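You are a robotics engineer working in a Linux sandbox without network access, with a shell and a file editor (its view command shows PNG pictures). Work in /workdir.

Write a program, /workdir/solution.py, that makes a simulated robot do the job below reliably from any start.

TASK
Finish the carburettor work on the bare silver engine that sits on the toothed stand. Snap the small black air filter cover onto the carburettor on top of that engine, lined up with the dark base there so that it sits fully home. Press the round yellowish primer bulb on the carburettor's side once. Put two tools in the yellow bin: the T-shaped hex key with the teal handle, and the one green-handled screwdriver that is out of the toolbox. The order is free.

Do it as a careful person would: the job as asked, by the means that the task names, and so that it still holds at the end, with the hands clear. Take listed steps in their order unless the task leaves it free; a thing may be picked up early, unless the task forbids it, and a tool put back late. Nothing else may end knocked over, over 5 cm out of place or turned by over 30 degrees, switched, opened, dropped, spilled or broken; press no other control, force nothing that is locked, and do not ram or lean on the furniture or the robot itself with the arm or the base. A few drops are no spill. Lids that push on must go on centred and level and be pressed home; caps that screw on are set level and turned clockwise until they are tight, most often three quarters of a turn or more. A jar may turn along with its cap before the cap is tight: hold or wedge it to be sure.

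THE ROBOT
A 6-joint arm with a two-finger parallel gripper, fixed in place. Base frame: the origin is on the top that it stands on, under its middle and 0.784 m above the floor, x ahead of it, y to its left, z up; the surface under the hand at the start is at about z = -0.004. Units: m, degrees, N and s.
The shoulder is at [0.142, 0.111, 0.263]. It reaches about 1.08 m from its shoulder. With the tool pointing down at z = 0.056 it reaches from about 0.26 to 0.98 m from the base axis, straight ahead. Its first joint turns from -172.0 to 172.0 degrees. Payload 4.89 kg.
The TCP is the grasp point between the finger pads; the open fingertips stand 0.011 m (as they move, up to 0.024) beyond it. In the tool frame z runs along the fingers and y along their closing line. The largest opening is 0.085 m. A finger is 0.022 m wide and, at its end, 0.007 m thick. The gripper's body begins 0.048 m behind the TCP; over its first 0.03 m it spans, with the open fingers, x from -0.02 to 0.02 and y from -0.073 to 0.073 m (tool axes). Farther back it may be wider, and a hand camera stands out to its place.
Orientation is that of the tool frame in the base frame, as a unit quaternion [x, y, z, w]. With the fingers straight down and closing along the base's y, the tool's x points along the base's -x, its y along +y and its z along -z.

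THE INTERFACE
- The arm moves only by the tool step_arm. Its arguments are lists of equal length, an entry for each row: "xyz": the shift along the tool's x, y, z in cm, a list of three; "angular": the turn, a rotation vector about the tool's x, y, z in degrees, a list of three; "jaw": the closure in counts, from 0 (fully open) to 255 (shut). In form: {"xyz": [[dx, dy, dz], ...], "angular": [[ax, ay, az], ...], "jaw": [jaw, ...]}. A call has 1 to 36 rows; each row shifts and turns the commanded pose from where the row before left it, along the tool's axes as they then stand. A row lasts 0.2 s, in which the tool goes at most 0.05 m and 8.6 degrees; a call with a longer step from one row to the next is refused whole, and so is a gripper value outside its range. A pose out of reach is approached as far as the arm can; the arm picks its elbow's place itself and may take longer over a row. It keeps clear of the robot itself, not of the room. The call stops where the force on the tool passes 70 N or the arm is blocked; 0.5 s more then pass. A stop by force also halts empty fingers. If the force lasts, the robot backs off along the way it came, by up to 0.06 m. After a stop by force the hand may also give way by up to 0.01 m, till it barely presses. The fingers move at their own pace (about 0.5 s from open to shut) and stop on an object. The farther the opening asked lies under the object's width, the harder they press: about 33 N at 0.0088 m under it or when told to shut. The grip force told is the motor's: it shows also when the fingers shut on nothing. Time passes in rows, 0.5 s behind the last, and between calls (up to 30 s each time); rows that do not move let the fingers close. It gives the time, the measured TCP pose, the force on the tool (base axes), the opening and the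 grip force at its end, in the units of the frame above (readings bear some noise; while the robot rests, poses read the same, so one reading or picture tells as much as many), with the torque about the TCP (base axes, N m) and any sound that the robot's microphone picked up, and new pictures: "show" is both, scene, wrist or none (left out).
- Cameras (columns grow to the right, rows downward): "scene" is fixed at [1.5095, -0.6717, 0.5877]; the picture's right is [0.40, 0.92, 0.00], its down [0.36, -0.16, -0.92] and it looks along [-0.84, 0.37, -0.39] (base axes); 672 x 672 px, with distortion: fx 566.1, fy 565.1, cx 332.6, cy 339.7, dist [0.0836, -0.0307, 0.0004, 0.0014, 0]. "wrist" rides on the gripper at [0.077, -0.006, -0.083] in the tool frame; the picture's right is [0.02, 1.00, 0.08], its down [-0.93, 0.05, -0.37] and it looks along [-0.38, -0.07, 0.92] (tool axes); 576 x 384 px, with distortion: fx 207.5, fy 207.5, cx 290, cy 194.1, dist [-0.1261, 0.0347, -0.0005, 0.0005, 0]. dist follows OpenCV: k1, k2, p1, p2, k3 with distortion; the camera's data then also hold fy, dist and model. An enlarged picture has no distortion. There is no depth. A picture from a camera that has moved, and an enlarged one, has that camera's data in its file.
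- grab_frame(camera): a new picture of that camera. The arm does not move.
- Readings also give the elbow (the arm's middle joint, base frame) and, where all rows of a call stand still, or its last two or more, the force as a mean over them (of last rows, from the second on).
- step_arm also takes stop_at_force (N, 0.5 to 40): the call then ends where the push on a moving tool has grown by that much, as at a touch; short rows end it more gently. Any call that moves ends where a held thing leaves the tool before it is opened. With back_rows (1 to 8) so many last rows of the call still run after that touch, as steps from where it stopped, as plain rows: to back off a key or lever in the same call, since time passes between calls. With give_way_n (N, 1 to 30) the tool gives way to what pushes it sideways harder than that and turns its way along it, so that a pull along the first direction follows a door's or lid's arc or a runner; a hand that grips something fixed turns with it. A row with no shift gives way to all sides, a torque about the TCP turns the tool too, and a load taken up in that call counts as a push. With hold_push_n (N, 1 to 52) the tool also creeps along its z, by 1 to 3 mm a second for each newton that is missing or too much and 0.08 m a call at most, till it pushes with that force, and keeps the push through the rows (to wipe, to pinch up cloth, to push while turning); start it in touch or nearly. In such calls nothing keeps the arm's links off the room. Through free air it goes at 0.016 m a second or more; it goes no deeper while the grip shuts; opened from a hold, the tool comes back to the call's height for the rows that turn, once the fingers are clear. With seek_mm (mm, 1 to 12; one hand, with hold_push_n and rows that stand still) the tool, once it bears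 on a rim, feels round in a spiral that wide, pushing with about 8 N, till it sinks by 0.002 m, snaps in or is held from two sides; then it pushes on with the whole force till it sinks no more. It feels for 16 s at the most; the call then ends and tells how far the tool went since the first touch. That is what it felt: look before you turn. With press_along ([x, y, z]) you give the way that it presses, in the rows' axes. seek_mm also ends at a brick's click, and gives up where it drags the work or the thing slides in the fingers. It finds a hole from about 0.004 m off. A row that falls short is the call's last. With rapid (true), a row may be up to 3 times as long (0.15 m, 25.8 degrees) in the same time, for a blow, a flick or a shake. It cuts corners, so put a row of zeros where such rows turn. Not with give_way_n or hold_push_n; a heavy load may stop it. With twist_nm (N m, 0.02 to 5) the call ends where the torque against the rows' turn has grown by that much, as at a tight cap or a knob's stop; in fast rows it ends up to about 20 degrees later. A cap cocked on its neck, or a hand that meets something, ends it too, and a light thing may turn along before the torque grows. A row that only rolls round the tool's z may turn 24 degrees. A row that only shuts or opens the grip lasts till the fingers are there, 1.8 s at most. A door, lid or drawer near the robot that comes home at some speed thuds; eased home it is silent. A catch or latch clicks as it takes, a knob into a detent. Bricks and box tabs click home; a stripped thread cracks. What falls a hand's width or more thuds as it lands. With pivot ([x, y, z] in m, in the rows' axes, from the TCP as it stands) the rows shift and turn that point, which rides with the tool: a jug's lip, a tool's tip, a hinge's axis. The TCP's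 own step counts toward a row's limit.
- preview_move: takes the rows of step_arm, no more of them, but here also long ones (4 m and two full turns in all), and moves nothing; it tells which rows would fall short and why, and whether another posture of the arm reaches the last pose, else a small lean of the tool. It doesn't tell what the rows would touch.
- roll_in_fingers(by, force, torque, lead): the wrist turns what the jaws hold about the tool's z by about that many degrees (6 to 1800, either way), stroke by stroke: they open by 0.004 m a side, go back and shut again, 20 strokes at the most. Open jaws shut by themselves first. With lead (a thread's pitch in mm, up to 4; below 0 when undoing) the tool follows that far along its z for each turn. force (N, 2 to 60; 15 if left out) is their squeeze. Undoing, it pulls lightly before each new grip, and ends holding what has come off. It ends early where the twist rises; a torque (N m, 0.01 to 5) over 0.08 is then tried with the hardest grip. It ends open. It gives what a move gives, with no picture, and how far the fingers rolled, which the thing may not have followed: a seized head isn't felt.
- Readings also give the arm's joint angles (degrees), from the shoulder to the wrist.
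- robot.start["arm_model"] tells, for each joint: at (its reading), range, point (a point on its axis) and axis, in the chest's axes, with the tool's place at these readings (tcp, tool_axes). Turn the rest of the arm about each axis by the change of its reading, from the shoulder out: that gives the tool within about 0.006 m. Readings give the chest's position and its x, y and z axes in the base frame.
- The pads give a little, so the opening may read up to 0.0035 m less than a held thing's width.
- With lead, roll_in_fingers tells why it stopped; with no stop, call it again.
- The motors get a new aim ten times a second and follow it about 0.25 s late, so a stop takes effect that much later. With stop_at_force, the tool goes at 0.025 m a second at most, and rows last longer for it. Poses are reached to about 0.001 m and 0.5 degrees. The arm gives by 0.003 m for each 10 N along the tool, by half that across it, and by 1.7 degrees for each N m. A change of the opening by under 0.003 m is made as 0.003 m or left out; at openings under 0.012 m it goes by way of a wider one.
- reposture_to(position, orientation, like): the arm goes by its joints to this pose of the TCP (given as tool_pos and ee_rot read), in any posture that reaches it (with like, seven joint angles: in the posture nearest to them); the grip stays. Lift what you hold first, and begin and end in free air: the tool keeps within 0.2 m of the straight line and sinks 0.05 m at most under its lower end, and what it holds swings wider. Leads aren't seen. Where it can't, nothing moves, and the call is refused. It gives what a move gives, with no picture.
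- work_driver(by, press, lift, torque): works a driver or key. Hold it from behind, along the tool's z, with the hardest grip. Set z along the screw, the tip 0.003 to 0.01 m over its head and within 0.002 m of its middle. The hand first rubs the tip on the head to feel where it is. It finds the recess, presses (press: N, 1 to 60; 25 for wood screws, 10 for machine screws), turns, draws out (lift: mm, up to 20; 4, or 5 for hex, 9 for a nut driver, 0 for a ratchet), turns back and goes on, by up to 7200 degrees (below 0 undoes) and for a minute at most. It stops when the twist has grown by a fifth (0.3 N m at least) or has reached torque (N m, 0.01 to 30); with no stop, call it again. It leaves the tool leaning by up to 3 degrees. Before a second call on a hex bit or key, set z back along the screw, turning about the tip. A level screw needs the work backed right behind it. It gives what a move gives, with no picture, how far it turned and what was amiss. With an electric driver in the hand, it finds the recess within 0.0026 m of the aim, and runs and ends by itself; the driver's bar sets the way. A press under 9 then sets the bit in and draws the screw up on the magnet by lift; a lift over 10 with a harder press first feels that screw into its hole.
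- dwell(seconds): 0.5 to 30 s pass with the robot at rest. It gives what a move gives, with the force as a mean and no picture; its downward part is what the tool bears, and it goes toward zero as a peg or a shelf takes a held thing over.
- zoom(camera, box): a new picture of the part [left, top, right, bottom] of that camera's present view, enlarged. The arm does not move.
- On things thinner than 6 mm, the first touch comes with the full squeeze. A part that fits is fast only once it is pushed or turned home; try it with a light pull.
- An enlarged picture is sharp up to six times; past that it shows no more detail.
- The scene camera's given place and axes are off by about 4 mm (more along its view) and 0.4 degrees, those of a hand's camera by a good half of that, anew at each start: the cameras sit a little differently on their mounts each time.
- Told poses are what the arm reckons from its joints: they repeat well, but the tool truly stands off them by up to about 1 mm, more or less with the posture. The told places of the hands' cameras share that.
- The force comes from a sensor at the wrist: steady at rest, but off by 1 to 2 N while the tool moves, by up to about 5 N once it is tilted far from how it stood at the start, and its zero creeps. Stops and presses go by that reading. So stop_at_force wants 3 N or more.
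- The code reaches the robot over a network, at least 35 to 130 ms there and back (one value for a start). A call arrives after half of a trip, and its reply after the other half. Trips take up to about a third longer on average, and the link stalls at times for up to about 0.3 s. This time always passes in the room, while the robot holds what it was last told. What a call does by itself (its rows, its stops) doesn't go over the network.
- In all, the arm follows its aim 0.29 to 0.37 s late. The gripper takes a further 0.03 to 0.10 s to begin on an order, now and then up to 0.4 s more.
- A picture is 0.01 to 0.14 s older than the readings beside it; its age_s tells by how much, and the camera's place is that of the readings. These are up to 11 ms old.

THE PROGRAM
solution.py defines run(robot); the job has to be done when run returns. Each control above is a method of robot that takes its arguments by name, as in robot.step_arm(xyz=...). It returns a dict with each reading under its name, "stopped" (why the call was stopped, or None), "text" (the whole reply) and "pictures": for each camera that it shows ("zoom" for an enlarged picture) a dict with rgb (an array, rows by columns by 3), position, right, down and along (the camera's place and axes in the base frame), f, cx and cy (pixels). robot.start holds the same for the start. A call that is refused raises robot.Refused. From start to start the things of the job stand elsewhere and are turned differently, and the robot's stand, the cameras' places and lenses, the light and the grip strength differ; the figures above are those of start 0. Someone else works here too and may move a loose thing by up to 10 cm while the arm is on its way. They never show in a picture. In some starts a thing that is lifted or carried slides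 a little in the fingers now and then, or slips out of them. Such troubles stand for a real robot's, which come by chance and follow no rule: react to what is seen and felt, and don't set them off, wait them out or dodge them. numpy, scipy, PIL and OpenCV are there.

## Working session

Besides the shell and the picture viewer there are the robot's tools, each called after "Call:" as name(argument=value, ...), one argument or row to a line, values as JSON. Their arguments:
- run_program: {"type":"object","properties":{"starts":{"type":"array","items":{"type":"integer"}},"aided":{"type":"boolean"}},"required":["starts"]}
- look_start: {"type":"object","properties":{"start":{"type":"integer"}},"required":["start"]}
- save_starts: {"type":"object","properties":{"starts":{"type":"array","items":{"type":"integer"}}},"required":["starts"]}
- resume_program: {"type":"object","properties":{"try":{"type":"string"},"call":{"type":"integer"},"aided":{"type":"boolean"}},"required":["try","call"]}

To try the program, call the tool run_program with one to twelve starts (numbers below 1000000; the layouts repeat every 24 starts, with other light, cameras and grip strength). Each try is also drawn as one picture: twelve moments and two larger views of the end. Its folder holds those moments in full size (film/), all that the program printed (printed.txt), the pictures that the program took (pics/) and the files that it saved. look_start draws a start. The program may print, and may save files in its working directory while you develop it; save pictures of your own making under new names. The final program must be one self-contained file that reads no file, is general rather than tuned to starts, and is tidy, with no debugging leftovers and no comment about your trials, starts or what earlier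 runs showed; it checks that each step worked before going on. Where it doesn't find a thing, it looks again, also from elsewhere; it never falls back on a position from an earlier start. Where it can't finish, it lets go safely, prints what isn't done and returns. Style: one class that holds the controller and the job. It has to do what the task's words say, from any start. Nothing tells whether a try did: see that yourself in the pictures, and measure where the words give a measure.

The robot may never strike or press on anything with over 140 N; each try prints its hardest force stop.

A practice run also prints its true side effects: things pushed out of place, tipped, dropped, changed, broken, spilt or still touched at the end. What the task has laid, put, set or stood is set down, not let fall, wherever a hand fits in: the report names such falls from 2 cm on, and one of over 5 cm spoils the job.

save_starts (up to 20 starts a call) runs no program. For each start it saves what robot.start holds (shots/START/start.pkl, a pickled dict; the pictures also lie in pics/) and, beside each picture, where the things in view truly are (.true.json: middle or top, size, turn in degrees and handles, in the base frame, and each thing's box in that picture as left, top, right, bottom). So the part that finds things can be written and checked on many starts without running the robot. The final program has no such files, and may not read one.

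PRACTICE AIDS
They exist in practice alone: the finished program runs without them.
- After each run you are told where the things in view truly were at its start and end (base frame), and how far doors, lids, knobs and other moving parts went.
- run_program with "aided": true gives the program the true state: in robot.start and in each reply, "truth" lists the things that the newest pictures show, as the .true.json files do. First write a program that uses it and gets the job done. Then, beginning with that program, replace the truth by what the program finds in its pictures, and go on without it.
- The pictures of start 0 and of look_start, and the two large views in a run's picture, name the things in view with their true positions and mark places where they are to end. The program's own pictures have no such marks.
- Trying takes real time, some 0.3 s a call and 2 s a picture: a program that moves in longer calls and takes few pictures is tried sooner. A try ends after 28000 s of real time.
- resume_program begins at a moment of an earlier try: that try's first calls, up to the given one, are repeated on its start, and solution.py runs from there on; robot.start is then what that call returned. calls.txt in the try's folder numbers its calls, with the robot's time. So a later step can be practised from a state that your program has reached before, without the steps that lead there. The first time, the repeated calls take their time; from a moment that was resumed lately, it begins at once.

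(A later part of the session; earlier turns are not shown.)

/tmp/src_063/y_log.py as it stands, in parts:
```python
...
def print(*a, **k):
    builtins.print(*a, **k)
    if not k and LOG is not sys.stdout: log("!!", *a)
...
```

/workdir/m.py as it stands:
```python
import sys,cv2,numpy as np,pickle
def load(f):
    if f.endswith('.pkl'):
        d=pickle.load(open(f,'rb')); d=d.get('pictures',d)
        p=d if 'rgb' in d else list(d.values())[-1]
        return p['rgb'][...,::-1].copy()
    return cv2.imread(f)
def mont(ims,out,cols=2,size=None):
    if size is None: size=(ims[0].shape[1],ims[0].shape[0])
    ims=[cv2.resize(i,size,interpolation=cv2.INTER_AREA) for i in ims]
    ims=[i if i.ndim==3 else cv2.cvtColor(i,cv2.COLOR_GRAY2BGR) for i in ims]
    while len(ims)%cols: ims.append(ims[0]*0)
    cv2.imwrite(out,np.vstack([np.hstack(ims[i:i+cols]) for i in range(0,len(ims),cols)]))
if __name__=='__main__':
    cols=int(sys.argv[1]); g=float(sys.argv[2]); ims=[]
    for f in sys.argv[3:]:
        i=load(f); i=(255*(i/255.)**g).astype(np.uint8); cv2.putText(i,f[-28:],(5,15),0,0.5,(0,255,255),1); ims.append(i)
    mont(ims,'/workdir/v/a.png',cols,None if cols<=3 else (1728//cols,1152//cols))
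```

Call:
run_program(
  starts=[336,337,338,339,340,341,342,343,344,345,346,347],
)

```text
start 336: the program ran to its end; ended at 351 s after 159 calls; force stops 0; side effects: none; picture: runs/064_start336/film.png
truly, at the start (base frame, m): carburettor middle [0.447, -0.259, 0.265], turned 48.0 degrees; primer bulb middle [0.465, -0.22, 0.262], slid to -0.0 (shut 0.0, open 0.006); four millimetre tee hex key middle [0.871, 0.029, 0.004], turned -132.0 degrees; parts bin middle [0.805, -0.599, 0.055], turned -68.0 degrees; short green screwdriver middle [0.485, -0.471, 0.004], turned -172.0 degrees; right carburettor screw middle [0.44, -0.23, 0.262], turned 48.0 degrees; throttle lever middle [0.432, -0.221, 0.262], turned to -0.0 degrees (shut 0.0, open 60.0); left carburettor screw middle [0.447, -0.259, 0.262], turned 48.0 degrees; choke lever middle [0.473, -0.286, 0.274], turned to 0.0 degrees (shut 0.0, open 40.0); intake block middle [0.444, -0.244, 0.237], turned 48.0 degrees; starter cup middle [0.466, -0.275, 0.197], turned to 0.0 degrees (shut 0.0, open 360.0); stop switch wire middle [0.363, -0.313, 0.207]; bare engine middle [0.452, -0.266, 0.201], turned 48.0 degrees; spark plug middle [0.396, -0.192, 0.185], turned 48.0 degrees; sprocket engine stand middle [0.453, -0.251, 0.066], turned 83.0 degrees
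truly, at the end (base frame, m): carburettor middle [0.446, -0.26, 0.265], turned 48.0 degrees; primer bulb middle [0.464, -0.221, 0.262], slid to -0.0 (shut 0.0, open 0.006); four millimetre tee hex key middle [0.78, -0.627, 0.008], turned 1.0 degrees; parts bin middle [0.805, -0.599, 0.055], turned -68.0 degrees; short green screwdriver middle [0.756, -0.616, 0.014], turned -130.0 degrees; air filter cover middle [0.447, -0.266, 0.299], turned -132.0 degrees; choke lever middle [0.472, -0.287, 0.274], turned to 0.0 degrees (shut 0.0, open 40.0); right carburettor screw middle [0.44, -0.23, 0.262], turned 49.0 degrees; throttle lever middle [0.431, -0.222, 0.262], turned to -0.0 degrees (shut 0.0, open 60.0); intake block middle [0.443, -0.244, 0.237], turned 49.0 degrees; starter cup middle [0.466, -0.275, 0.197], turned to 0.0 degrees (shut 0.0, open 360.0); bare engine middle [0.452, -0.266, 0.201], turned 49.0 degrees; stop switch wire middle [0.363, -0.313, 0.207]; spark plug middle [0.395, -0.193, 0.185], turned 49.0 degrees; sprocket engine stand middle [0.453, -0.251, 0.066], turned 83.0 degrees
truly, parts that move: primer bulb slides from 0 (shut) to 6 (open) mm: -0 at the start, -0 to 6 on the way, -0 at the end; throttle lever turns from 0 (shut) to 60 (open) degrees: -0 at the start, -0 to -0 on the way, -0 at the end; choke lever turns from 0 (shut) to 40 (open) degrees: 0 at the start, 0 to 0 on the way, 0 at the end; starter cup turns from 0 (shut) to 360 (open) degrees: 0 at the start, 0 to 0 on the way, 0 at the end

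start 337: the program ran to its end; ended at 406 s after 204 calls; force stops 0; side effects: none; picture: runs/064_start337/film.png
truly, at the start (base frame, m): carburettor middle [0.466, -0.179, 0.261], turned 61.0 degrees; primer bulb middle [0.475, -0.137, 0.257], slid to -0.0 (shut 0.0, open 0.006); four millimetre tee hex key middle [0.791, 0.133, 0.0], turned -75.0 degrees; parts bin middle [0.781, -0.439, 0.058], turned -133.0 degrees; short green screwdriver middle [0.853, -0.211, -0.001], turned -3.0 degrees; stop switch wire middle [0.396, -0.251, 0.203]; choke lever middle [0.497, -0.199, 0.27], turned to 0.0 degrees (shut 0.0, open 40.0); left carburettor screw middle [0.466, -0.179, 0.257], turned 61.0 degrees; right carburettor screw middle [0.453, -0.152, 0.257], turned 61.0 degrees; left socket screw middle [0.441, -0.176, 0.226], turned 61.0 degrees; throttle lever middle [0.443, -0.145, 0.257], turned to -0.0 degrees (shut 0.0, open 60.0); intake block middle [0.46, -0.165, 0.232], turned 61.0 degrees; starter cup middle [0.488, -0.19, 0.193], turned to 0.0 degrees (shut 0.0, open 360.0); bare engine middle [0.473, -0.185, 0.196], turned 61.0 degrees; spark plug middle [0.401, -0.126, 0.181], turned 61.0 degrees; red engine cover screw middle [0.205, -0.551, 0.126], turned 38.0 degrees
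truly, at the end (base frame, m): carburettor middle [0.466, -0.18, 0.261], turned 61.0 degrees; primer bulb middle [0.474, -0.138, 0.257], slid to -0.0 (shut 0.0, open 0.006); four millimetre tee hex key middle [0.779, -0.456, 0.004], turned -62.0 degrees; parts bin middle [0.781, -0.439, 0.058], turned -133.0 degrees; short green screwdriver middle [0.827, -0.451, 0.004], turned 108.0 degrees; air filter cover middle [0.467, -0.186, 0.295], turned -119.0 degrees; choke lever middle [0.497, -0.2, 0.27], turned to 0.0 degrees (shut 0.0, open 40.0); right carburettor screw middle [0.453, -0.153, 0.257], turned 61.0 degrees; throttle lever middle [0.442, -0.146, 0.257], turned to -0.0 degrees (shut 0.0, open 60.0); intake block middle [0.459, -0.166, 0.232], turned 61.0 degrees; left socket screw middle [0.441, -0.176, 0.226], turned 62.0 degrees; starter cup middle [0.488, -0.19, 0.193], turned to -0.0 degrees (shut 0.0, open 360.0); bare engine middle [0.473, -0.185, 0.196], turned 62.0 degrees; stop switch wire middle [0.396, -0.251, 0.203]; spark plug middle [0.401, -0.126, 0.181], turned 62.0 degrees; sprocket engine stand middle [0.47, -0.17, 0.061], turned 96.0 degrees
truly, parts that move: primer bulb slides from 0 (shut) to 6 (open) mm: -0 at the start, -0 to 6 on the way, -0 at the end; choke lever turns from 0 (shut) to 40 (open) degrees: 0 at the start, 0 to 0 on the way, 0 at the end; throttle lever turns from 0 (shut) to 60 (open) degrees: -0 at the start, -0 to -0 on the way, -0 at the end; starter cup turns from 0 (shut) to 360 (open) degrees: 0 at the start, 0 to 0 on the way, -0 at the end; teal pliers handle turns from 0 (shut) to 32 (open) degrees: -0 at the start, -0 to -0 on the way, -0 at the end; red pliers handle turns from 0 (shut) to 32 (open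) degrees: 0 at the start, 0 to 0 on the way, 0 at the end
Trying again: the air filter cover slipped out of the fingers.

start 338: the program ran to its end; ended at 407 s after 221 calls; force stops 0; side effects: none; picture: runs/064_start338/film.png
truly, at the start (base frame, m): carburettor middle [0.517, -0.13, 0.269], turned 62.0 degrees; primer bulb middle [0.525, -0.088, 0.266], slid to -0.0 (shut 0.0, open 0.006); four millimetre tee hex key middle [0.759, 0.103, 0.008], turned -86.0 degrees; parts bin middle [0.879, -0.537, 0.061], turned 31.0 degrees; short green screwdriver middle [0.971, -0.234, 0.008], turned -105.0 degrees; right carburettor screw middle [0.503, -0.103, 0.266], turned 62.0 degrees; throttle lever middle [0.493, -0.097, 0.266], turned to -0.0 degrees (shut 0.0, open 60.0); left carburettor screw middle [0.516, -0.13, 0.266], turned 62.0 degrees; choke lever middle [0.548, -0.15, 0.278], turned to 0.0 degrees (shut 0.0, open 40.0); intake block middle [0.51, -0.116, 0.241], turned 62.0 degrees; spark plug middle [0.451, -0.077, 0.189], turned 62.0 degrees; starter cup middle [0.538, -0.141, 0.201], turned to 0.0 degrees (shut 0.0, open 360.0); bare engine middle [0.523, -0.136, 0.205], turned 62.0 degrees; stop switch wire middle [0.447, -0.202, 0.211]; sprocket engine stand middle [0.52, -0.121, 0.07], turned 97.0 degrees
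truly, at the end (base frame, m): carburettor middle [0.517, -0.131, 0.269], turned 62.0 degrees; primer bulb middle [0.525, -0.09, 0.266], slid to -0.0 (shut 0.0, open 0.006); four millimetre tee hex key middle [0.9, -0.54, 0.012], turned -30.0 degrees; parts bin middle [0.886, -0.536, 0.061], turned 31.0 degrees; short green screwdriver middle [0.897, -0.58, 0.012], turned 153.0 degrees; air filter cover middle [0.519, -0.137, 0.303], turned -123.0 degrees; choke lever middle [0.548, -0.151, 0.278], turned to 0.0 degrees (shut 0.0, open 40.0); throttle lever middle [0.493, -0.098, 0.266], turned to -0.0 degrees (shut 0.0, open 60.0); intake block middle [0.51, -0.117, 0.241], turned 62.0 degrees; starter cup middle [0.538, -0.141, 0.201], turned to 0.0 degrees (shut 0.0, open 360.0); bare engine middle [0.523, -0.136, 0.205], turned 62.0 degrees; stop switch wire middle [0.447, -0.203, 0.211]; spark plug middle [0.451, -0.078, 0.189], turned 62.0 degrees; sprocket engine stand middle [0.52, -0.121, 0.07], turned 97.0 degrees
truly, parts that move: primer bulb slides from 0 (shut) to 6 (open) mm: -0 at the start, -0 to 6 on the way, -0 at the end; throttle lever turns from 0 (shut) to 60 (open) degrees: -0 at the start, -0 to -0 on the way, -0 at the end; choke lever turns from 0 (shut) to 40 (open) degrees: 0 at the start, 0 to 0 on the way, 0 at the end; starter cup turns from 0 (shut) to 360 (open) degrees: 0 at the start, 0 to 0 on the way, 0 at the end; teal pliers handle turns from 0 (shut) to 32 (open) degrees: -0 at the start, -0 to -0 on the way, -0 at the end

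start 339: the program ran to its end; ended at 336 s after 193 calls; force stops 0; side effects: none; picture: runs/064_start339/film.png
truly, at the start (base frame, m): carburettor middle [0.79, -0.302, 0.261], turned -84.0 degrees; primer bulb middle [0.807, -0.341, 0.257], slid to -0.0 (shut 0.0, open 0.006); four millimetre tee hex key middle [0.757, -0.713, 0.0], turned -72.0 degrees; parts bin middle [0.29, -0.275, 0.052], turned 63.0 degrees; short green screwdriver middle [0.503, -0.487, -0.001], turned 157.0 degrees; tin lid middle [0.558, 0.181, 0.086], turned -34.0 degrees; wire brush middle [0.585, 0.2, 0.072], turned 124.0 degrees; spark plug socket middle [0.602, 0.208, 0.072], turned 124.0 degrees; sealant tube middle [0.562, 0.208, 0.064], turned -48.0 degrees; glue tube middle [0.602, 0.162, 0.065], turned 145.0 degrees; teal screwdriver middle [0.599, 0.243, 0.069], turned 157.0 degrees; spark plug boot middle [0.795, 0.202, 0.152], turned -107.0 degrees; short tee spanner middle [0.624, 0.326, 0.081], turned 69.0 degrees; nine millimetre combination spanner middle [0.644, 0.242, 0.061], turned -126.0 degrees; red pliers middle [0.613, 0.324, 0.071], turned -104.0 degrees; red pliers handle middle [0.622, 0.311, 0.07], turned to 0.0 degrees (shut 0.0, open 32.0)
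truly, at the end (base frame, m): carburettor middle [0.79, -0.3, 0.261], turned -85.0 degrees; primer bulb middle [0.806, -0.34, 0.257], slid to -0.0 (shut 0.0, open 0.006); parts bin middle [0.29, -0.275, 0.052], turned 63.0 degrees; air filter cover middle [0.785, -0.296, 0.295], turned 96.0 degrees; choke lever middle [0.753, -0.3, 0.27], turned to 0.0 degrees (shut 0.0, open 40.0); right carburettor screw middle [0.817, -0.315, 0.257], turned -84.0 degrees; intake block middle [0.804, -0.309, 0.232], turned -84.0 degrees; starter cup middle [0.766, -0.304, 0.193], turned to -0.0 degrees (shut 0.0, open 360.0); bare engine middle [0.782, -0.301, 0.196], turned -84.0 degrees; stop switch wire middle [0.807, -0.203, 0.203]; sprocket engine stand middle [0.792, -0.311, 0.061], turned -49.0 degrees
truly, parts that move: primer bulb slides from 0 (shut) to 6 (open) mm: -0 at the start, -0 to 6 on the way, -0 at the end; red pliers handle turns from 0 (shut) to 32 (open) degrees: 0 at the start, 0 to 0 on the way, 0 at the end; choke lever turns from 0 (shut) to 40 (open) degrees: 0 at the start, 0 to 0 on the way, 0 at the end; throttle lever turns from 0 (shut) to 60 (open) degrees: -0 at the start, -0 to -0 on the way, -0 at the end; starter cup turns from 0 (shut) to 360 (open) degrees: 0 at the start, 0 to 0 on the way, -0 at the end

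start 340: the program ran to its end; ended at 367 s after 163 calls; force stops 0; side effects: none; picture: runs/064_start340/film.png
truly, at the start (base frame, m): carburettor middle [0.459, -0.17, 0.261], turned 60.0 degrees; primer bulb middle [0.469, -0.129, 0.258], slid to -0.0 (shut 0.0, open 0.006); four millimetre tee hex key middle [0.788, 0.199, 0.001], turned 92.0 degrees; parts bin middle [0.79, -0.562, 0.054], turned -6.0 degrees; short green screwdriver middle [0.798, -0.351, 0.0], turned -114.0 degrees; stop switch wire middle [0.387, -0.24, 0.204]; spark plug boot middle [0.157, -0.573, 0.153], turned 37.0 degrees; ignition lead middle [0.116, -0.553, 0.134]; engine cover middle [0.194, -0.532, 0.095], turned 37.0 degrees; red stop wire middle [0.109, -0.537, 0.118]; choke lever middle [0.489, -0.191, 0.271], turned to 0.0 degrees (shut 0.0, open 40.0); throttle lever middle [0.436, -0.136, 0.258], turned to -0.0 degrees (shut 0.0, open 60.0)
truly, at the end (base frame, m): carburettor middle [0.459, -0.17, 0.261], turned 61.0 degrees; primer bulb middle [0.467, -0.129, 0.258], slid to -0.0 (shut 0.0, open 0.006); parts bin middle [0.79, -0.562, 0.054], turned -6.0 degrees; air filter cover middle [0.46, -0.176, 0.296], turned -121.0 degrees; choke lever middle [0.49, -0.191, 0.271], turned to 0.0 degrees (shut 0.0, open 40.0); throttle lever middle [0.435, -0.136, 0.258], turned to -0.0 degrees (shut 0.0, open 60.0); intake block middle [0.452, -0.156, 0.233], turned 61.0 degrees; starter cup middle [0.48, -0.181, 0.194], turned to -0.0 degrees (shut 0.0, open 360.0); bare engine middle [0.465, -0.176, 0.197], turned 61.0 degrees; stop switch wire middle [0.387, -0.241, 0.204]; spark plug middle [0.394, -0.116, 0.182], turned 61.0 degrees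; sprocket engine stand middle [0.463, -0.161, 0.062], turned 95.0 degrees
truly, parts that move: primer bulb slides from 0 (shut) to 6 (open) mm: -0 at the start, -0 to 6 on the way, -0 at the end; choke lever turns from 0 (shut) to 40 (open) degrees: 0 at the start, 0 to 0 on the way, 0 at the end; throttle lever turns from 0 (shut) to 60 (open) degrees: -0 at the start, -0 to -0 on the way, -0 at the end; starter cup turns from 0 (shut) to 360 (open) degrees: 0 at the start, 0 to 0 on the way, -0 at the end; red pliers handle turns from 0 (shut) to 32 (open) degrees: 0 at the start, 0 to 0 on the way, 0 at the end

start 341: the program ran to its end; ended at 855 s after 424 calls; force stops 0; side effects: none; picture: runs/064_start341/film.png
truly, at the start (base frame, m): carburettor middle [0.693, -0.217, 0.26], turned -85.0 degrees; primer bulb middle [0.708, -0.256, 0.257], slid to -0.0 (shut 0.0, open 0.006); four millimetre tee hex key middle [0.595, -0.734, 0.0], turned -103.0 degrees; parts bin middle [0.297, -0.375, 0.058], turned -170.0 degrees; short green screwdriver middle [0.531, -0.314, -0.001], turned -108.0 degrees; choke lever middle [0.655, -0.217, 0.269], turned to 0.0 degrees (shut 0.0, open 40.0); left carburettor screw middle [0.693, -0.217, 0.257], turned -85.0 degrees; intake block middle [0.706, -0.225, 0.232], turned -85.0 degrees; throttle lever middle [0.731, -0.232, 0.257], turned to -0.0 degrees (shut 0.0, open 60.0); starter cup middle [0.668, -0.219, 0.193], turned to 0.0 degrees (shut 0.0, open 360.0); bare engine middle [0.684, -0.216, 0.196], turned -85.0 degrees
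truly, at the end (base frame, m): carburettor middle [0.702, -0.216, 0.26], turned -84.0 degrees; primer bulb middle [0.718, -0.255, 0.257], slid to -0.0 (shut 0.0, open 0.006); parts bin middle [0.296, -0.375, 0.058], turned -170.0 degrees; air filter cover middle [0.697, -0.212, 0.294], turned 94.0 degrees; choke lever middle [0.665, -0.216, 0.269], turned to 0.0 degrees (shut 0.0, open 40.0); throttle lever middle [0.74, -0.23, 0.257], turned to -0.0 degrees (shut 0.0, open 60.0); intake block middle [0.715, -0.224, 0.232], turned -86.0 degrees; starter cup middle [0.678, -0.218, 0.193], turned to 0.0 degrees (shut 0.0, open 360.0); bare engine middle [0.694, -0.214, 0.196], turned -86.0 degrees; stop switch wire middle [0.722, -0.117, 0.203]; spark plug middle [0.786, -0.225, 0.181], turned -86.0 degrees; sprocket engine stand middle [0.706, -0.224, 0.061], turned -51.0 degrees
truly, parts that move: primer bulb slides from 0 (shut) to 6 (open) mm: -0 at the start, -0 to 6 on the way, -0 at the end; choke lever turns from 0 (shut) to 40 (open) degrees: 0 at the start, 0 to 0 on the way, 0 at the end; throttle lever turns from 0 (shut) to 60 (open) degrees: -0 at the start, -0 to -0 on the way, -0 at the end; starter cup turns from 0 (shut) to 360 (open) degrees: 0 at the start, 0 to 0 on the way, 0 at the end; toolbox handle turns from 0 (shut) to 95 (open) degrees: 0 at the start, 0 to 0 on the way, 0 at the end; red pliers handle turns from 0 (shut) to 32 (open) degrees: 0 at the start, 0 to 0 on the way, 0 at the end; teal pliers handle turns from 0 (shut) to 32 (open) degrees: -0 at the start, -0 to -0 on the way, -0 at the end
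Trying again: the air filter cover slipped out of the fingers.
Trying again: the air filter cover slipped out of the fingers.
Trying again: the fingers met something over the air filter cover.
Trying again: the fingers met something over the air filter cover.

start 342: the program ran to its end; ended at 364 s after 183 calls; force stops 0; side effects: none; picture: runs/064_start342/film.png
truly, at the start (base frame, m): carburettor middle [0.437, -0.268, 0.26], turned 50.0 degrees; primer bulb middle [0.453, -0.229, 0.257], slid to -0.0 (shut 0.0, open 0.006); four millimetre tee hex key middle [0.814, 0.095, 0.0], turned -120.0 degrees; parts bin middle [0.835, -0.581, 0.057], turned -142.0 degrees; short green screwdriver middle [0.487, -0.48, -0.001], turned 89.0 degrees; right carburettor screw middle [0.429, -0.24, 0.257], turned 50.0 degrees; choke lever middle [0.463, -0.295, 0.269], turned to 0.0 degrees (shut 0.0, open 40.0); left carburettor screw middle [0.437, -0.268, 0.257], turned 50.0 degrees; throttle lever middle [0.421, -0.231, 0.257], turned to -0.0 degrees (shut 0.0, open 60.0); intake block middle [0.433, -0.253, 0.232], turned 50.0 degrees; starter cup middle [0.456, -0.284, 0.193], turned to 0.0 degrees (shut 0.0, open 360.0); bare engine middle [0.442, -0.275, 0.196], turned 50.0 degrees; spark plug middle [0.384, -0.203, 0.181], turned 50.0 degrees; stop switch wire middle [0.354, -0.325, 0.203]; sprocket engine stand middle [0.443, -0.26, 0.061], turned 85.0 degrees
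truly, at the end (base frame, m): carburettor middle [0.436, -0.269, 0.26], turned 49.0 degrees; primer bulb middle [0.453, -0.23, 0.257], slid to -0.0 (shut 0.0, open 0.006); four millimetre tee hex key middle [0.839, -0.558, 0.004], turned -22.0 degrees; parts bin middle [0.835, -0.581, 0.057], turned -142.0 degrees; short green screwdriver middle [0.857, -0.596, 0.003], turned -11.0 degrees; air filter cover middle [0.436, -0.275, 0.294], turned -131.0 degrees; choke lever middle [0.462, -0.295, 0.269], turned to 0.0 degrees (shut 0.0, open 40.0); right carburettor screw middle [0.429, -0.24, 0.257], turned 50.0 degrees; throttle lever middle [0.42, -0.231, 0.257], turned to -0.0 degrees (shut 0.0, open 60.0); intake block middle [0.433, -0.254, 0.232], turned 50.0 degrees; starter cup middle [0.456, -0.284, 0.193], turned to 0.0 degrees (shut 0.0, open 360.0); bare engine middle [0.442, -0.275, 0.196], turned 50.0 degrees; stop switch wire middle [0.354, -0.325, 0.203]; spark plug middle [0.383, -0.204, 0.181], turned 50.0 degrees; sprocket engine stand middle [0.443, -0.26, 0.061], turned 85.0 degrees
truly, parts that move: primer bulb slides from 0 (shut) to 6 (open) mm: -0 at the start, -0 to 6 on the way, -0 at the end; choke lever turns from 0 (shut) to 40 (open) degrees: 0 at the start, 0 to 0 on the way, 0 at the end; throttle lever turns from 0 (shut) to 60 (open) degrees: -0 at the start, -0 to -0 on the way, -0 at the end; starter cup turns from 0 (shut) to 360 (open) degrees: 0 at the start, 0 to 0 on the way, 0 at the end

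start 343: the program ran to its end; ended at 399 s after 192 calls; force stops 0; side effects: none; picture: runs/064_start343/film.png
truly, at the start (base frame, m): carburettor middle [0.472, -0.214, 0.266], turned 56.0 degrees; primer bulb middle [0.484, -0.173, 0.262], slid to -0.0 (shut 0.0, open 0.006); four millimetre tee hex key middle [0.665, 0.074, 0.005], turned -136.0 degrees; parts bin middle [0.734, -0.668, 0.062], turned -159.0 degrees; short green screwdriver middle [0.867, -0.185, 0.004], turned 21.0 degrees; stop switch wire middle [0.395, -0.278, 0.208]; choke lever middle [0.501, -0.238, 0.275], turned to 0.0 degrees (shut 0.0, open 40.0); spark plug boot middle [0.141, -0.594, 0.157], turned 33.0 degrees; intake block middle [0.467, -0.199, 0.237], turned 56.0 degrees; ignition lead middle [0.102, -0.571, 0.138]; engine cover middle [0.181, -0.556, 0.099], turned 33.0 degrees; red stop wire middle [0.096, -0.555, 0.122]; bare engine middle [0.478, -0.22, 0.201], turned 56.0 degrees; starter cup middle [0.492, -0.228, 0.198], turned to 0.0 degrees (shut 0.0, open 360.0); spark plug middle [0.412, -0.154, 0.186], turned 56.0 degrees
truly, at the end (base frame, m): carburettor middle [0.471, -0.215, 0.266], turned 55.0 degrees; primer bulb middle [0.484, -0.175, 0.262], slid to -0.0 (shut 0.0, open 0.006); four millimetre tee hex key middle [0.743, -0.642, 0.007], turned -46.0 degrees; parts bin middle [0.734, -0.668, 0.062], turned -159.0 degrees; short green screwdriver middle [0.744, -0.666, 0.008], turned -28.0 degrees; air filter cover middle [0.472, -0.222, 0.3], turned -124.0 degrees; choke lever middle [0.499, -0.239, 0.275], turned to 0.0 degrees (shut 0.0, open 40.0); throttle lever middle [0.451, -0.179, 0.262], turned to -0.0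 degrees (shut 0.0, open 60.0); intake block middle [0.466, -0.2, 0.237], turned 56.0 degrees; starter cup middle [0.492, -0.227, 0.198], turned to -0.0 degrees (shut 0.0, open 360.0); bare engine middle [0.477, -0.22, 0.201], turned 56.0 degrees; stop switch wire middle [0.395, -0.279, 0.208]; spark plug middle [0.411, -0.155, 0.186], turned 56.0 degrees; sprocket engine stand middle [0.477, -0.205, 0.066], turned 91.0 degrees
truly, parts that move: primer bulb slides from 0 (shut) to 6 (open) mm: -0 at the start, -0 to 6 on the way, -0 at the end; choke lever turns from 0 (shut) to 40 (open) degrees: 0 at the start, 0 to 0 on the way, 0 at the end; starter cup turns from 0 (shut) to 360 (open) degrees: 0 at the start, 0 to 0 on the way, -0 at the end; throttle lever turns from 0 (shut) to 60 (open) degrees: -0 at the start, -0 to -0 on the way, -0 at the end; red pliers handle turns from 0 (shut) to 32 (open) degrees: 0 at the start, 0 to 0 on the way, 0 at the end; teal pliers handle turns from 0 (shut) to 32 (open) degrees: -0 at the start, -0 to -0 on the way, -0 at the end

start 344: the program ran to its end; ended at 442 s after 229 calls; force stops 0; side effects: none; picture: runs/064_start344/film.png
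truly, at the start (base frame, m): carburettor middle [0.647, -0.116, 0.261], turned -83.0 degrees; primer bulb middle [0.664, -0.155, 0.257], slid to -0.0 (shut 0.0, open 0.006); four millimetre tee hex key middle [0.69, -0.665, 0.0], turned 143.0 degrees; parts bin middle [0.28, -0.241, 0.059], turned -6.0 degrees; short green screwdriver middle [0.475, -0.441, 0.0], turned -12.0 degrees
truly, at the end (base frame, m): carburettor middle [0.648, -0.114, 0.261], turned -83.0 degrees; primer bulb middle [0.665, -0.153, 0.257], slid to -0.0 (shut 0.0, open 0.006); four millimetre tee hex key middle [0.282, -0.235, 0.004], turned 73.0 degrees; parts bin middle [0.28, -0.241, 0.059], turned -6.0 degrees; short green screwdriver middle [0.245, -0.212, 0.004], turned -116.0 degrees; air filter cover middle [0.643, -0.11, 0.295], turned 97.0 degrees; choke lever middle [0.61, -0.116, 0.27], turned to 0.0 degrees (shut 0.0, open 40.0); right carburettor screw middle [0.674, -0.129, 0.257], turned -82.0 degrees; intake block middle [0.661, -0.122, 0.232], turned -82.0 degrees; starter cup middle [0.623, -0.119, 0.193], turned to -0.0 degrees (shut 0.0, open 360.0); bare engine middle [0.638, -0.115, 0.196], turned -82.0 degrees; stop switch wire middle [0.661, -0.016, 0.203]; sprocket engine stand middle [0.649, -0.126, 0.061], turned -48.0 degrees
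truly, parts that move: primer bulb slides from 0 (shut) to 6 (open) mm: -0 at the start, -0 to 6 on the way, -0 at the end; choke lever turns from 0 (shut) to 40 (open) degrees: 0 at the start, 0 to 0 on the way, 0 at the end; starter cup turns from 0 (shut) to 360 (open) degrees: 0 at the start, 0 to 0 on the way, -0 at the end; throttle lever turns from 0 (shut) to 60 (open) degrees: -0 at the start, -0 to -0 on the way, -0 at the end
Trying again: the air filter cover slipped out of the fingers.

start 345: the program ran to its end; ended at 334 s after 166 calls; force stops 0; side effects: none; picture: runs/064_start345/film.png
truly, at the start (base frame, m): carburettor middle [0.52, -0.189, 0.266], turned 57.0 degrees; primer bulb middle [0.531, -0.149, 0.263], slid to -0.0 (shut 0.0, open 0.006); four millimetre tee hex key middle [0.791, 0.285, 0.005], turned 177.0 degrees; parts bin middle [0.819, -0.438, 0.055], turned 159.0 degrees; short green screwdriver middle [0.875, -0.051, 0.005], turned -68.0 degrees; right carburettor screw middle [0.509, -0.162, 0.263], turned 57.0 degrees; throttle lever middle [0.499, -0.154, 0.263], turned to -0.0 degrees (shut 0.0, open 60.0); left carburettor screw middle [0.519, -0.189, 0.263], turned 57.0 degrees; choke lever middle [0.549, -0.212, 0.275], turned to 0.0 degrees (shut 0.0, open 40.0); intake block middle [0.514, -0.175, 0.238], turned 57.0 degrees; spark plug middle [0.459, -0.131, 0.187], turned 57.0 degrees; starter cup middle [0.541, -0.202, 0.199], turned to 0.0 degrees (shut 0.0, open 360.0); bare engine middle [0.526, -0.196, 0.202], turned 57.0 degrees; stop switch wire middle [0.444, -0.255, 0.209]; sprocket engine stand middle [0.524, -0.18, 0.067], turned 92.0 degrees
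truly, at the end (base frame, m): carburettor middle [0.52, -0.19, 0.266], turned 58.0 degrees; primer bulb middle [0.532, -0.15, 0.263], slid to -0.0 (shut 0.0, open 0.006); four millimetre tee hex key middle [0.816, -0.411, 0.009], turned 99.0 degrees; parts bin middle [0.819, -0.438, 0.055], turned 159.0 degrees; short green screwdriver middle [0.844, -0.386, 0.009], turned 118.0 degrees; air filter cover middle [0.522, -0.197, 0.3], turned -124.0 degrees; choke lever middle [0.55, -0.213, 0.275], turned to 0.0 degrees (shut 0.0, open 40.0); throttle lever middle [0.499, -0.155, 0.263], turned to -0.0 degrees (shut 0.0, open 60.0); intake block middle [0.514, -0.176, 0.238], turned 57.0 degrees; starter cup middle [0.54, -0.202, 0.199], turned to -0.0 degrees (shut 0.0, open 360.0); bare engine middle [0.526, -0.196, 0.202], turned 57.0 degrees; stop switch wire middle [0.444, -0.256, 0.209]; spark plug middle [0.458, -0.132, 0.187], turned 57.0 degrees; sprocket engine stand middle [0.524, -0.18, 0.067], turned 92.0 degrees
truly, parts that move: primer bulb slides from 0 (shut) to 6 (open) mm: -0 at the start, -0 to 6 on the way, -0 at the end; throttle lever turns from 0 (shut) to 60 (open) degrees: -0 at the start, -0 to -0 on the way, -0 at the end; choke lever turns from 0 (shut) to 40 (open) degrees: 0 at the start, 0 to 0 on the way, 0 at the end; starter cup turns from 0 (shut) to 360 (open) degrees: 0 at the start, 0 to 0 on the way, -0 at the end

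start 346: the program ran to its end; ended at 339 s after 159 calls; force stops 0; side effects: none; picture: runs/064_start346/film.png
truly, at the start (base frame, m): carburettor middle [0.419, -0.61, 0.268], turned -122.0 degrees; primer bulb middle [0.408, -0.651, 0.264], slid to -0.0 (shut 0.0, open 0.006); four millimetre tee hex key middle [0.174, -1.061, 0.007], turned -55.0 degrees; parts bin middle [0.068, -0.503, 0.057], turned -7.0 degrees; short green screwdriver middle [0.183, -0.482, 0.007], turned -99.0 degrees
truly, at the end (base frame, m): carburettor middle [0.421, -0.61, 0.268], turned -122.0 degrees; primer bulb middle [0.41, -0.651, 0.264], slid to -0.0 (shut 0.0, open 0.006); four millimetre tee hex key middle [0.059, -0.469, 0.011], turned 111.0 degrees; parts bin middle [0.068, -0.503, 0.057], turned -7.0 degrees; air filter cover middle [0.419, -0.604, 0.302], turned 58.0 degrees; choke lever middle [0.391, -0.587, 0.277], turned to 0.0 degrees (shut 0.0, open 40.0); throttle lever middle [0.442, -0.645, 0.264], turned to -0.0 degrees (shut 0.0, open 60.0); intake block middle [0.426, -0.624, 0.239], turned -122.0 degrees; starter cup middle [0.398, -0.598, 0.2], turned to -0.0 degrees (shut 0.0, open 360.0); bare engine middle [0.413, -0.604, 0.204], turned -121.0 degrees; stop switch wire middle [0.492, -0.542, 0.21]; spark plug middle [0.482, -0.666, 0.188], turned -121.0 degrees; sprocket engine stand middle [0.414, -0.619, 0.068], turned -87.0 degrees
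truly, parts that move: primer bulb slides from 0 (shut) to 6 (open) mm: -0 at the start, -0 to 6 on the way, -0 at the end; choke lever turns from 0 (shut) to 40 (open) degrees: 0 at the start, 0 to 0 on the way, 0 at the end; throttle lever turns from 0 (shut) to 60 (open) degrees: -0 at the start, -0 to -0 on the way, -0 at the end; starter cup turns from 0 (shut) to 360 (open) degrees: 0 at the start, 0 to 0 on the way, -0 at the end

start 347: the program ran to its end; ended at 350 s after 217 calls; force stops 0; side effects: none; picture: runs/064_start347/film.png
truly, at the start (base frame, m): carburettor middle [0.522, -0.199, 0.261], turned 58.0 degrees; primer bulb middle [0.533, -0.158, 0.258], slid to -0.0 (shut 0.0, open 0.006); four millimetre tee hex key middle [0.813, 0.165, 0.0], turned 179.0 degrees; parts bin middle [0.889, -0.508, 0.049], turned -23.0 degrees; short green screwdriver middle [0.914, -0.257, 0.0], turned 31.0 degrees; throttle lever middle [0.5, -0.164, 0.258], turned to -0.0 degrees (shut 0.0, open 60.0); right carburettor screw middle [0.51, -0.171, 0.258], turned 58.0 degrees; left carburettor screw middle [0.522, -0.198, 0.258], turned 58.0 degrees; intake block middle [0.516, -0.184, 0.233], turned 58.0 degrees; choke lever middle [0.552, -0.221, 0.27], turned to 0.0 degrees (shut 0.0, open 40.0); spark plug middle [0.46, -0.142, 0.182], turned 58.0 degrees; ignition lead middle [0.613, 0.219, 0.123]; bare engine middle [0.529, -0.205, 0.197], turned 58.0 degrees; starter cup middle [0.543, -0.211, 0.194], turned to 0.0 degrees (shut 0.0, open 360.0); spark plug boot middle [0.644, 0.251, 0.145], turned 113.0 degrees; spare engine spark plug middle [0.645, 0.257, 0.124], turned 113.0 degrees
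truly, at the end (base frame, m): carburettor middle [0.522, -0.2, 0.261], turned 59.0 degrees; primer bulb middle [0.532, -0.159, 0.258], slid to -0.0 (shut 0.0, open 0.006); parts bin middle [0.89, -0.509, 0.049], turned -23.0 degrees; short green screwdriver middle [0.86, -0.548, 0.004], turned 97.0 degrees; air filter cover middle [0.523, -0.206, 0.295], turned -122.0 degrees; choke lever middle [0.552, -0.222, 0.27], turned to 0.0 degrees (shut 0.0, open 40.0); right carburettor screw middle [0.509, -0.172, 0.258], turned 59.0 degrees; throttle lever middle [0.5, -0.165, 0.258], turned to -0.0 degrees (shut 0.0, open 60.0); intake block middle [0.515, -0.185, 0.233], turned 59.0 degrees; starter cup middle [0.543, -0.211, 0.194], turned to 0.0 degrees (shut 0.0, open 360.0); bare engine middle [0.528, -0.205, 0.197], turned 59.0 degrees; stop switch wire middle [0.449, -0.267, 0.204]; spark plug middle [0.459, -0.143, 0.182], turned 59.0 degrees; sprocket engine stand middle [0.527, -0.19, 0.062], turned 93.0 degrees
truly, parts that move: primer bulb slides from 0 (shut) to 6 (open) mm: -0 at the start, -0 to 6 on the way, -0 at the end; throttle lever turns from 0 (shut) to 60 (open) degrees: -0 at the start, -0 to -0 on the way, -0 at the end; choke lever turns from 0 (shut) to 40 (open) degrees: 0 at the start, 0 to 0 on the way, 0 at the end; starter cup turns from 0 (shut) to 360 (open) degrees: 0 at the start, 0 to 0 on the way, 0 at the end
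```

```bash
cd /workdir && cat binpic.py && python binpic.py 064 339:0.29:-0.275 340:0.79:-0.562 341:0.296:-0.375 346:0.068:-0.503 347:0.89:-0.509; tail -32 runs/064_start338/calls.txt | cut -c1-200; ls runs/064_start338/pics | tail -12
```

```text
import sys,json,glob,cv2,numpy as np
from m import mont
# usage: binpic.py RUN start:x:y ...   last picture that looks steeply into the bin, cropped to it
run=sys.argv[1]; ims=[]
for a in sys.argv[2:]:
    s,x,y=a.split(':'); P=np.array([float(x),float(y),0.01]); pick=None
    for pat,steep in (('zoom',0.75),('wrist',0.75),('wrist',1.1)):
      for f in sorted(glob.glob(f'runs/{run}_start{s}/pics/*_{pat}.json')):
        j=json.load(open(f))
        d=P-np.array(j['position']); z=d@j['along']
        if z<=0 or np.hypot(*d[:2])>steep*abs(d[2]): continue
        f_=j['f']; im=cv2.imread(f[:-4]+'png'); u=j['cx']+f_*(d@j['right'])/z; v=j['cy']+f_*(d@j['down'])/z
        h,w=im.shape[:2]
        if .2*w<u<.8*w and .15*h<v<(.85 if pat=='zoom' else .6)*h: pick=(f,im,u,v,f_/z)
      if pick: break
    if not pick: print('none',s); continue
    f,im,u,v,k=pick; r=int(0.16*k); im=cv2.copyMakeBorder(im,r,r,r,r,cv2.BORDER_CONSTANT)[int(v):int(v)+2*r,int(u):int(u)+2*r]; im=cv2.resize(im,(400,400),interpolation=cv2.INTER_CUBIC); cv2.putText(im,f'{s} {f.split("/")[-1][:-5]}',(5,20),0,0.7,(255,0,255),2); ims.append(im)
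mont(ims,'v/a.png',4 if len(ims)>6 else min(3,len(ims)))
190 356.9 s grab_frame
191 358.2 s step_arm
192 358.2 s grab_frame
193 362.9 s step_arm
194 362.9 s zoom
195 366.3 s step_arm
196 366.3 s grab_frame
197 367.6 s step_arm
198 367.6 s grab_frame
199 368.1 s zoom
200 371.1 s step_arm
201 371.1 s zoom
202 372.8 s step_arm
203 376.6 s step_arm
204 377.7 s step_arm
205 379.2 s step_arm
206 380.7 s step_arm
207 382.4 s step_arm
208 383.5 s step_arm
209 385.0 s step_arm
210 391.5 s step_arm
211 393.4 s step_arm
212 394.9 s step_arm
213 396.3 s step_arm
214 397.6 s step_arm
215 398.9 s step_arm
216 400.2 s step_arm
217 401.4 s step_arm
218 402.4 s step_arm
219 404.3 s step_arm
220 405.8 s step_arm
221 406.8 s step_arm
225_wrist.json
225_wrist.png
227_zoom.json
227_zoom.png
229_wrist.json
229_wrist.png
231_wrist.json
231_wrist.png
232_zoom.json
232_zoom.png
234_zoom.json
234_zoom.png
```

View /workdir/v/a.png

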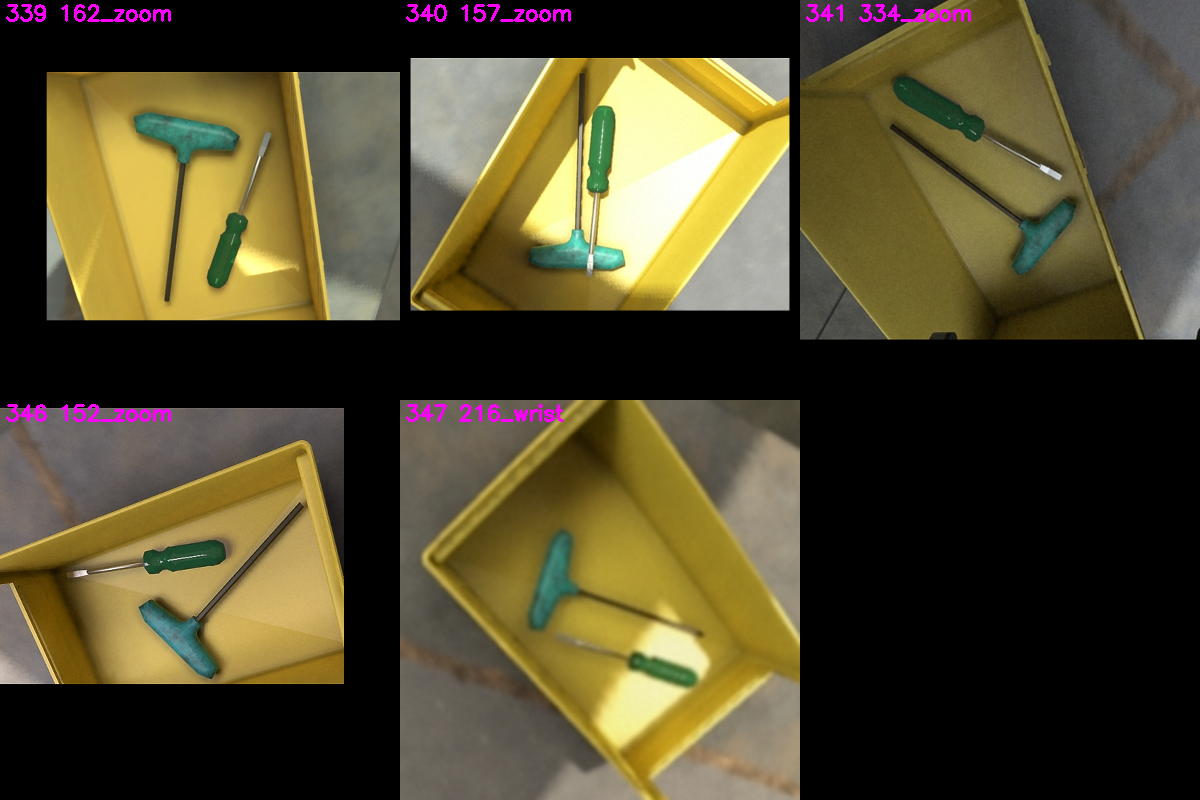

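```bash
cd /workdir && ls runs/064_start338 runs/064_start338/film; cat runs/064_start338/printed.txt; python - <<'EOF'
import cv2,glob
from m import mont
fs=sorted(glob.glob('runs/064_start338/film/*.png'))
print([(f,cv2.imread(f).shape) for f in fs[-3:]])
ims=[cv2.resize(cv2.imread(f),(600,600)) for f in ['runs/064_start338/pics/227_zoom.png','runs/064_start338/pics/234_zoom.png']]
mont(ims,'v/a.png',2)
EOF
```

```text
runs/064_start338:
calls.txt
film
film.png
pics
printed.txt
solution.py

runs/064_start338/film:
00_0s.png
01_21s.png
02_48s.png
03_65s.png
04_89s.png
05_113s.png
06_146s.png
07_183s.png
08_219s.png
09_288s.png
10_358s.png
11_407s.png
[('runs/064_start338/film/09_288s.png', (400, 640, 3)), ('runs/064_start338/film/10_358s.png', (400, 640, 3)), ('runs/064_start338/film/11_407s.png', (400, 640, 3))]
```

View /workdir/runs/064_start338/film.png

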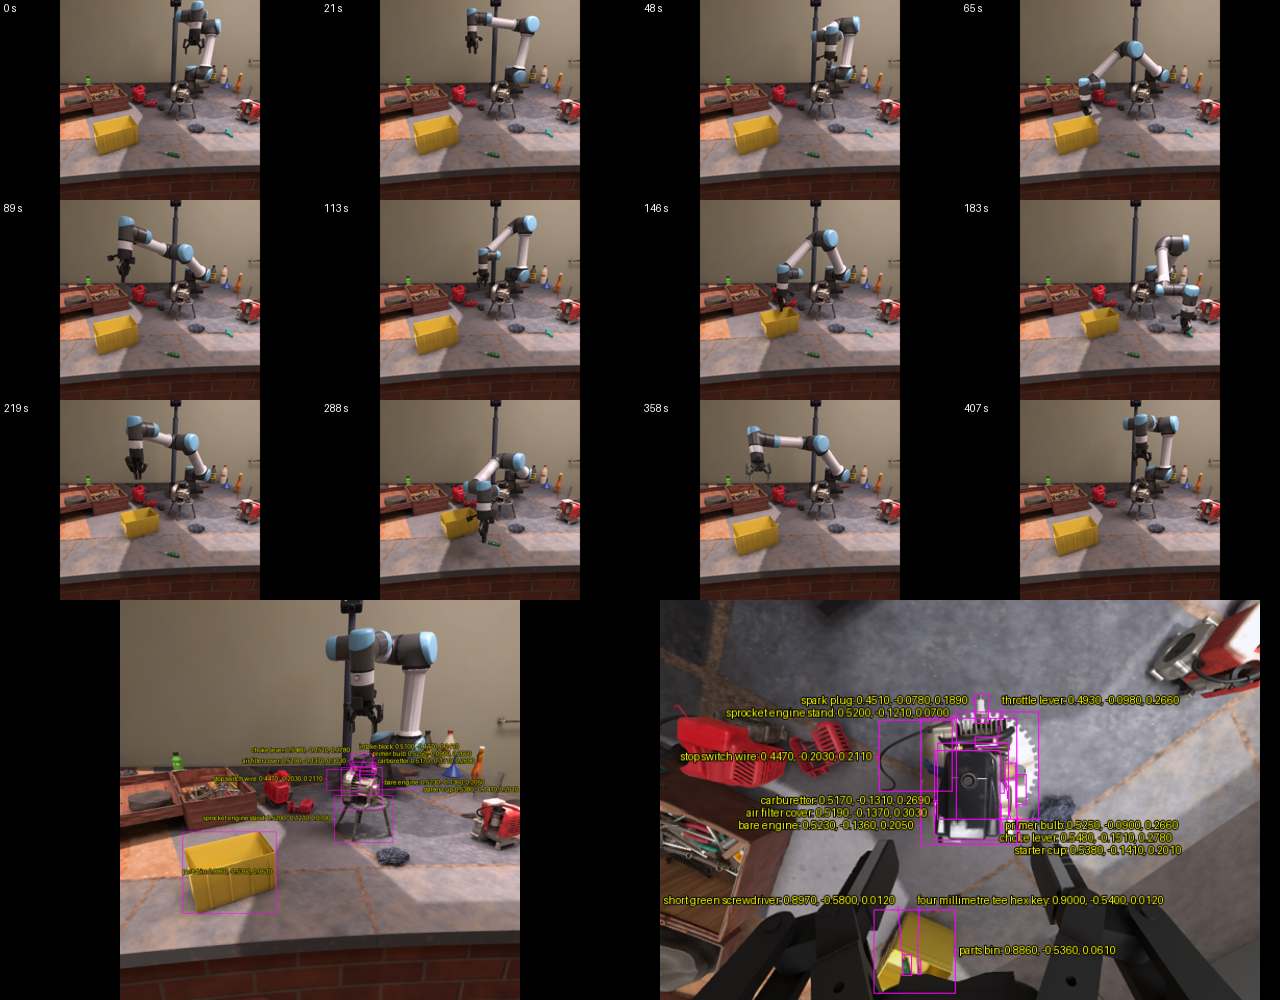

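```bash
cd /workdir && cat chk.py; cat > t_yaw.py <<'EOF'
import pickle,glob,numpy as np
out=[]
for f in sorted(glob.glob('runs/0[3-6]*_start*/rec.pkl')):
    try: d=pickle.load(open(f,'rb'))
    except Exception as e: continue
    for n,k,r in d['calls'][::-1][:2]:
        T={t['name']:t for t in r.get('truth') or []}
        if 'air filter cover' in T and 'carburettor' in T:
            c,b=T['air filter cover'],T['carburettor']
            if abs(c['centre'][2]-b['centre'][2]-0.034)<0.0015:
                out.append((f.split('/')[1],(c['yaw']-b['yaw'])%360-180))
            break
print(len(out),np.unique([o[1] for o in out],return_counts=True)); print([o for o in out if abs(o[1])>2])
EOF
timeout 550 python t_yaw.py; ls runs/*/rec.pkl | wc -l; df -h . | tail -1
```

```text
import pickle,glob,sys,re,numpy as np,collections
N={'four millimetre tee hex key':'key','short green screwdriver':'drv'}
for f in sorted(glob.glob(f'runs/{sys.argv[1]}_start*/rec.pkl'),key=lambda f:[int(x) for x in re.findall(r'\d+',f)]):
    d=pickle.load(open(f,'rb')); rel={}; heard=[]; stops=[]; fmax=0; binp=None
    for i,(n,k,r) in enumerate(d['calls']):
        T={t['name']:t for t in r.get('truth') or []}
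        binp=T.get('parts bin',binp)
        for nm in N:
            if nm in T and binp:
                a=np.radians(binp['yaw']); v=np.array(T[nm]['centre'])-binp['centre']
                rel[N[nm]]=[int(1000*x) for x in (v[0]*np.cos(a)+v[1]*np.sin(a),-v[0]*np.sin(a)+v[1]*np.cos(a),T[nm]['centre'][2]-binp['foot_top_z'][0])]
        if r.get('heard'): heard.append(f"{i+1}:{','.join(r['heard']) if isinstance(r['heard'],list) else r['heard']}")
        if r.get('stopped'): stops.append(f"{i+1}:{str(r['stopped'])[:28]}")
        if 'leant on' in r['text']: stops.append(f"{i+1}:LEANT")
        if 'contact_force' in r: fmax=max(fmax,np.linalg.norm(r['contact_force']))
    print(f[5:-8],len(d['calls']),rel,' '.join(heard),'| F%.0f'%fmax,[s for s in stops if 'force on the tool changed' not in s and 'force on the tool chan' not in s] or '')
    for l in open(f.replace('rec.pkl','log.txt')):
        if '!!' in l or 'Error' in l: print('     ',l.strip()[:150])
139 (array([ -3.,  -2.,  -1.,   0.,   1.,   2.,   3.,   5.,   6., 178.]), array([ 1, 14, 37, 61, 17,  4,  2,  1,  1,  1]))
[('036_start55', 6.0), ('037_start23', 3.0), ('038_start12', 5.0), ('040_start57', 178.0), ('041_start69', -3.0), ('048_start108', 3.0)]
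208
/dev/vda        252G   20G   62G  25% /
```

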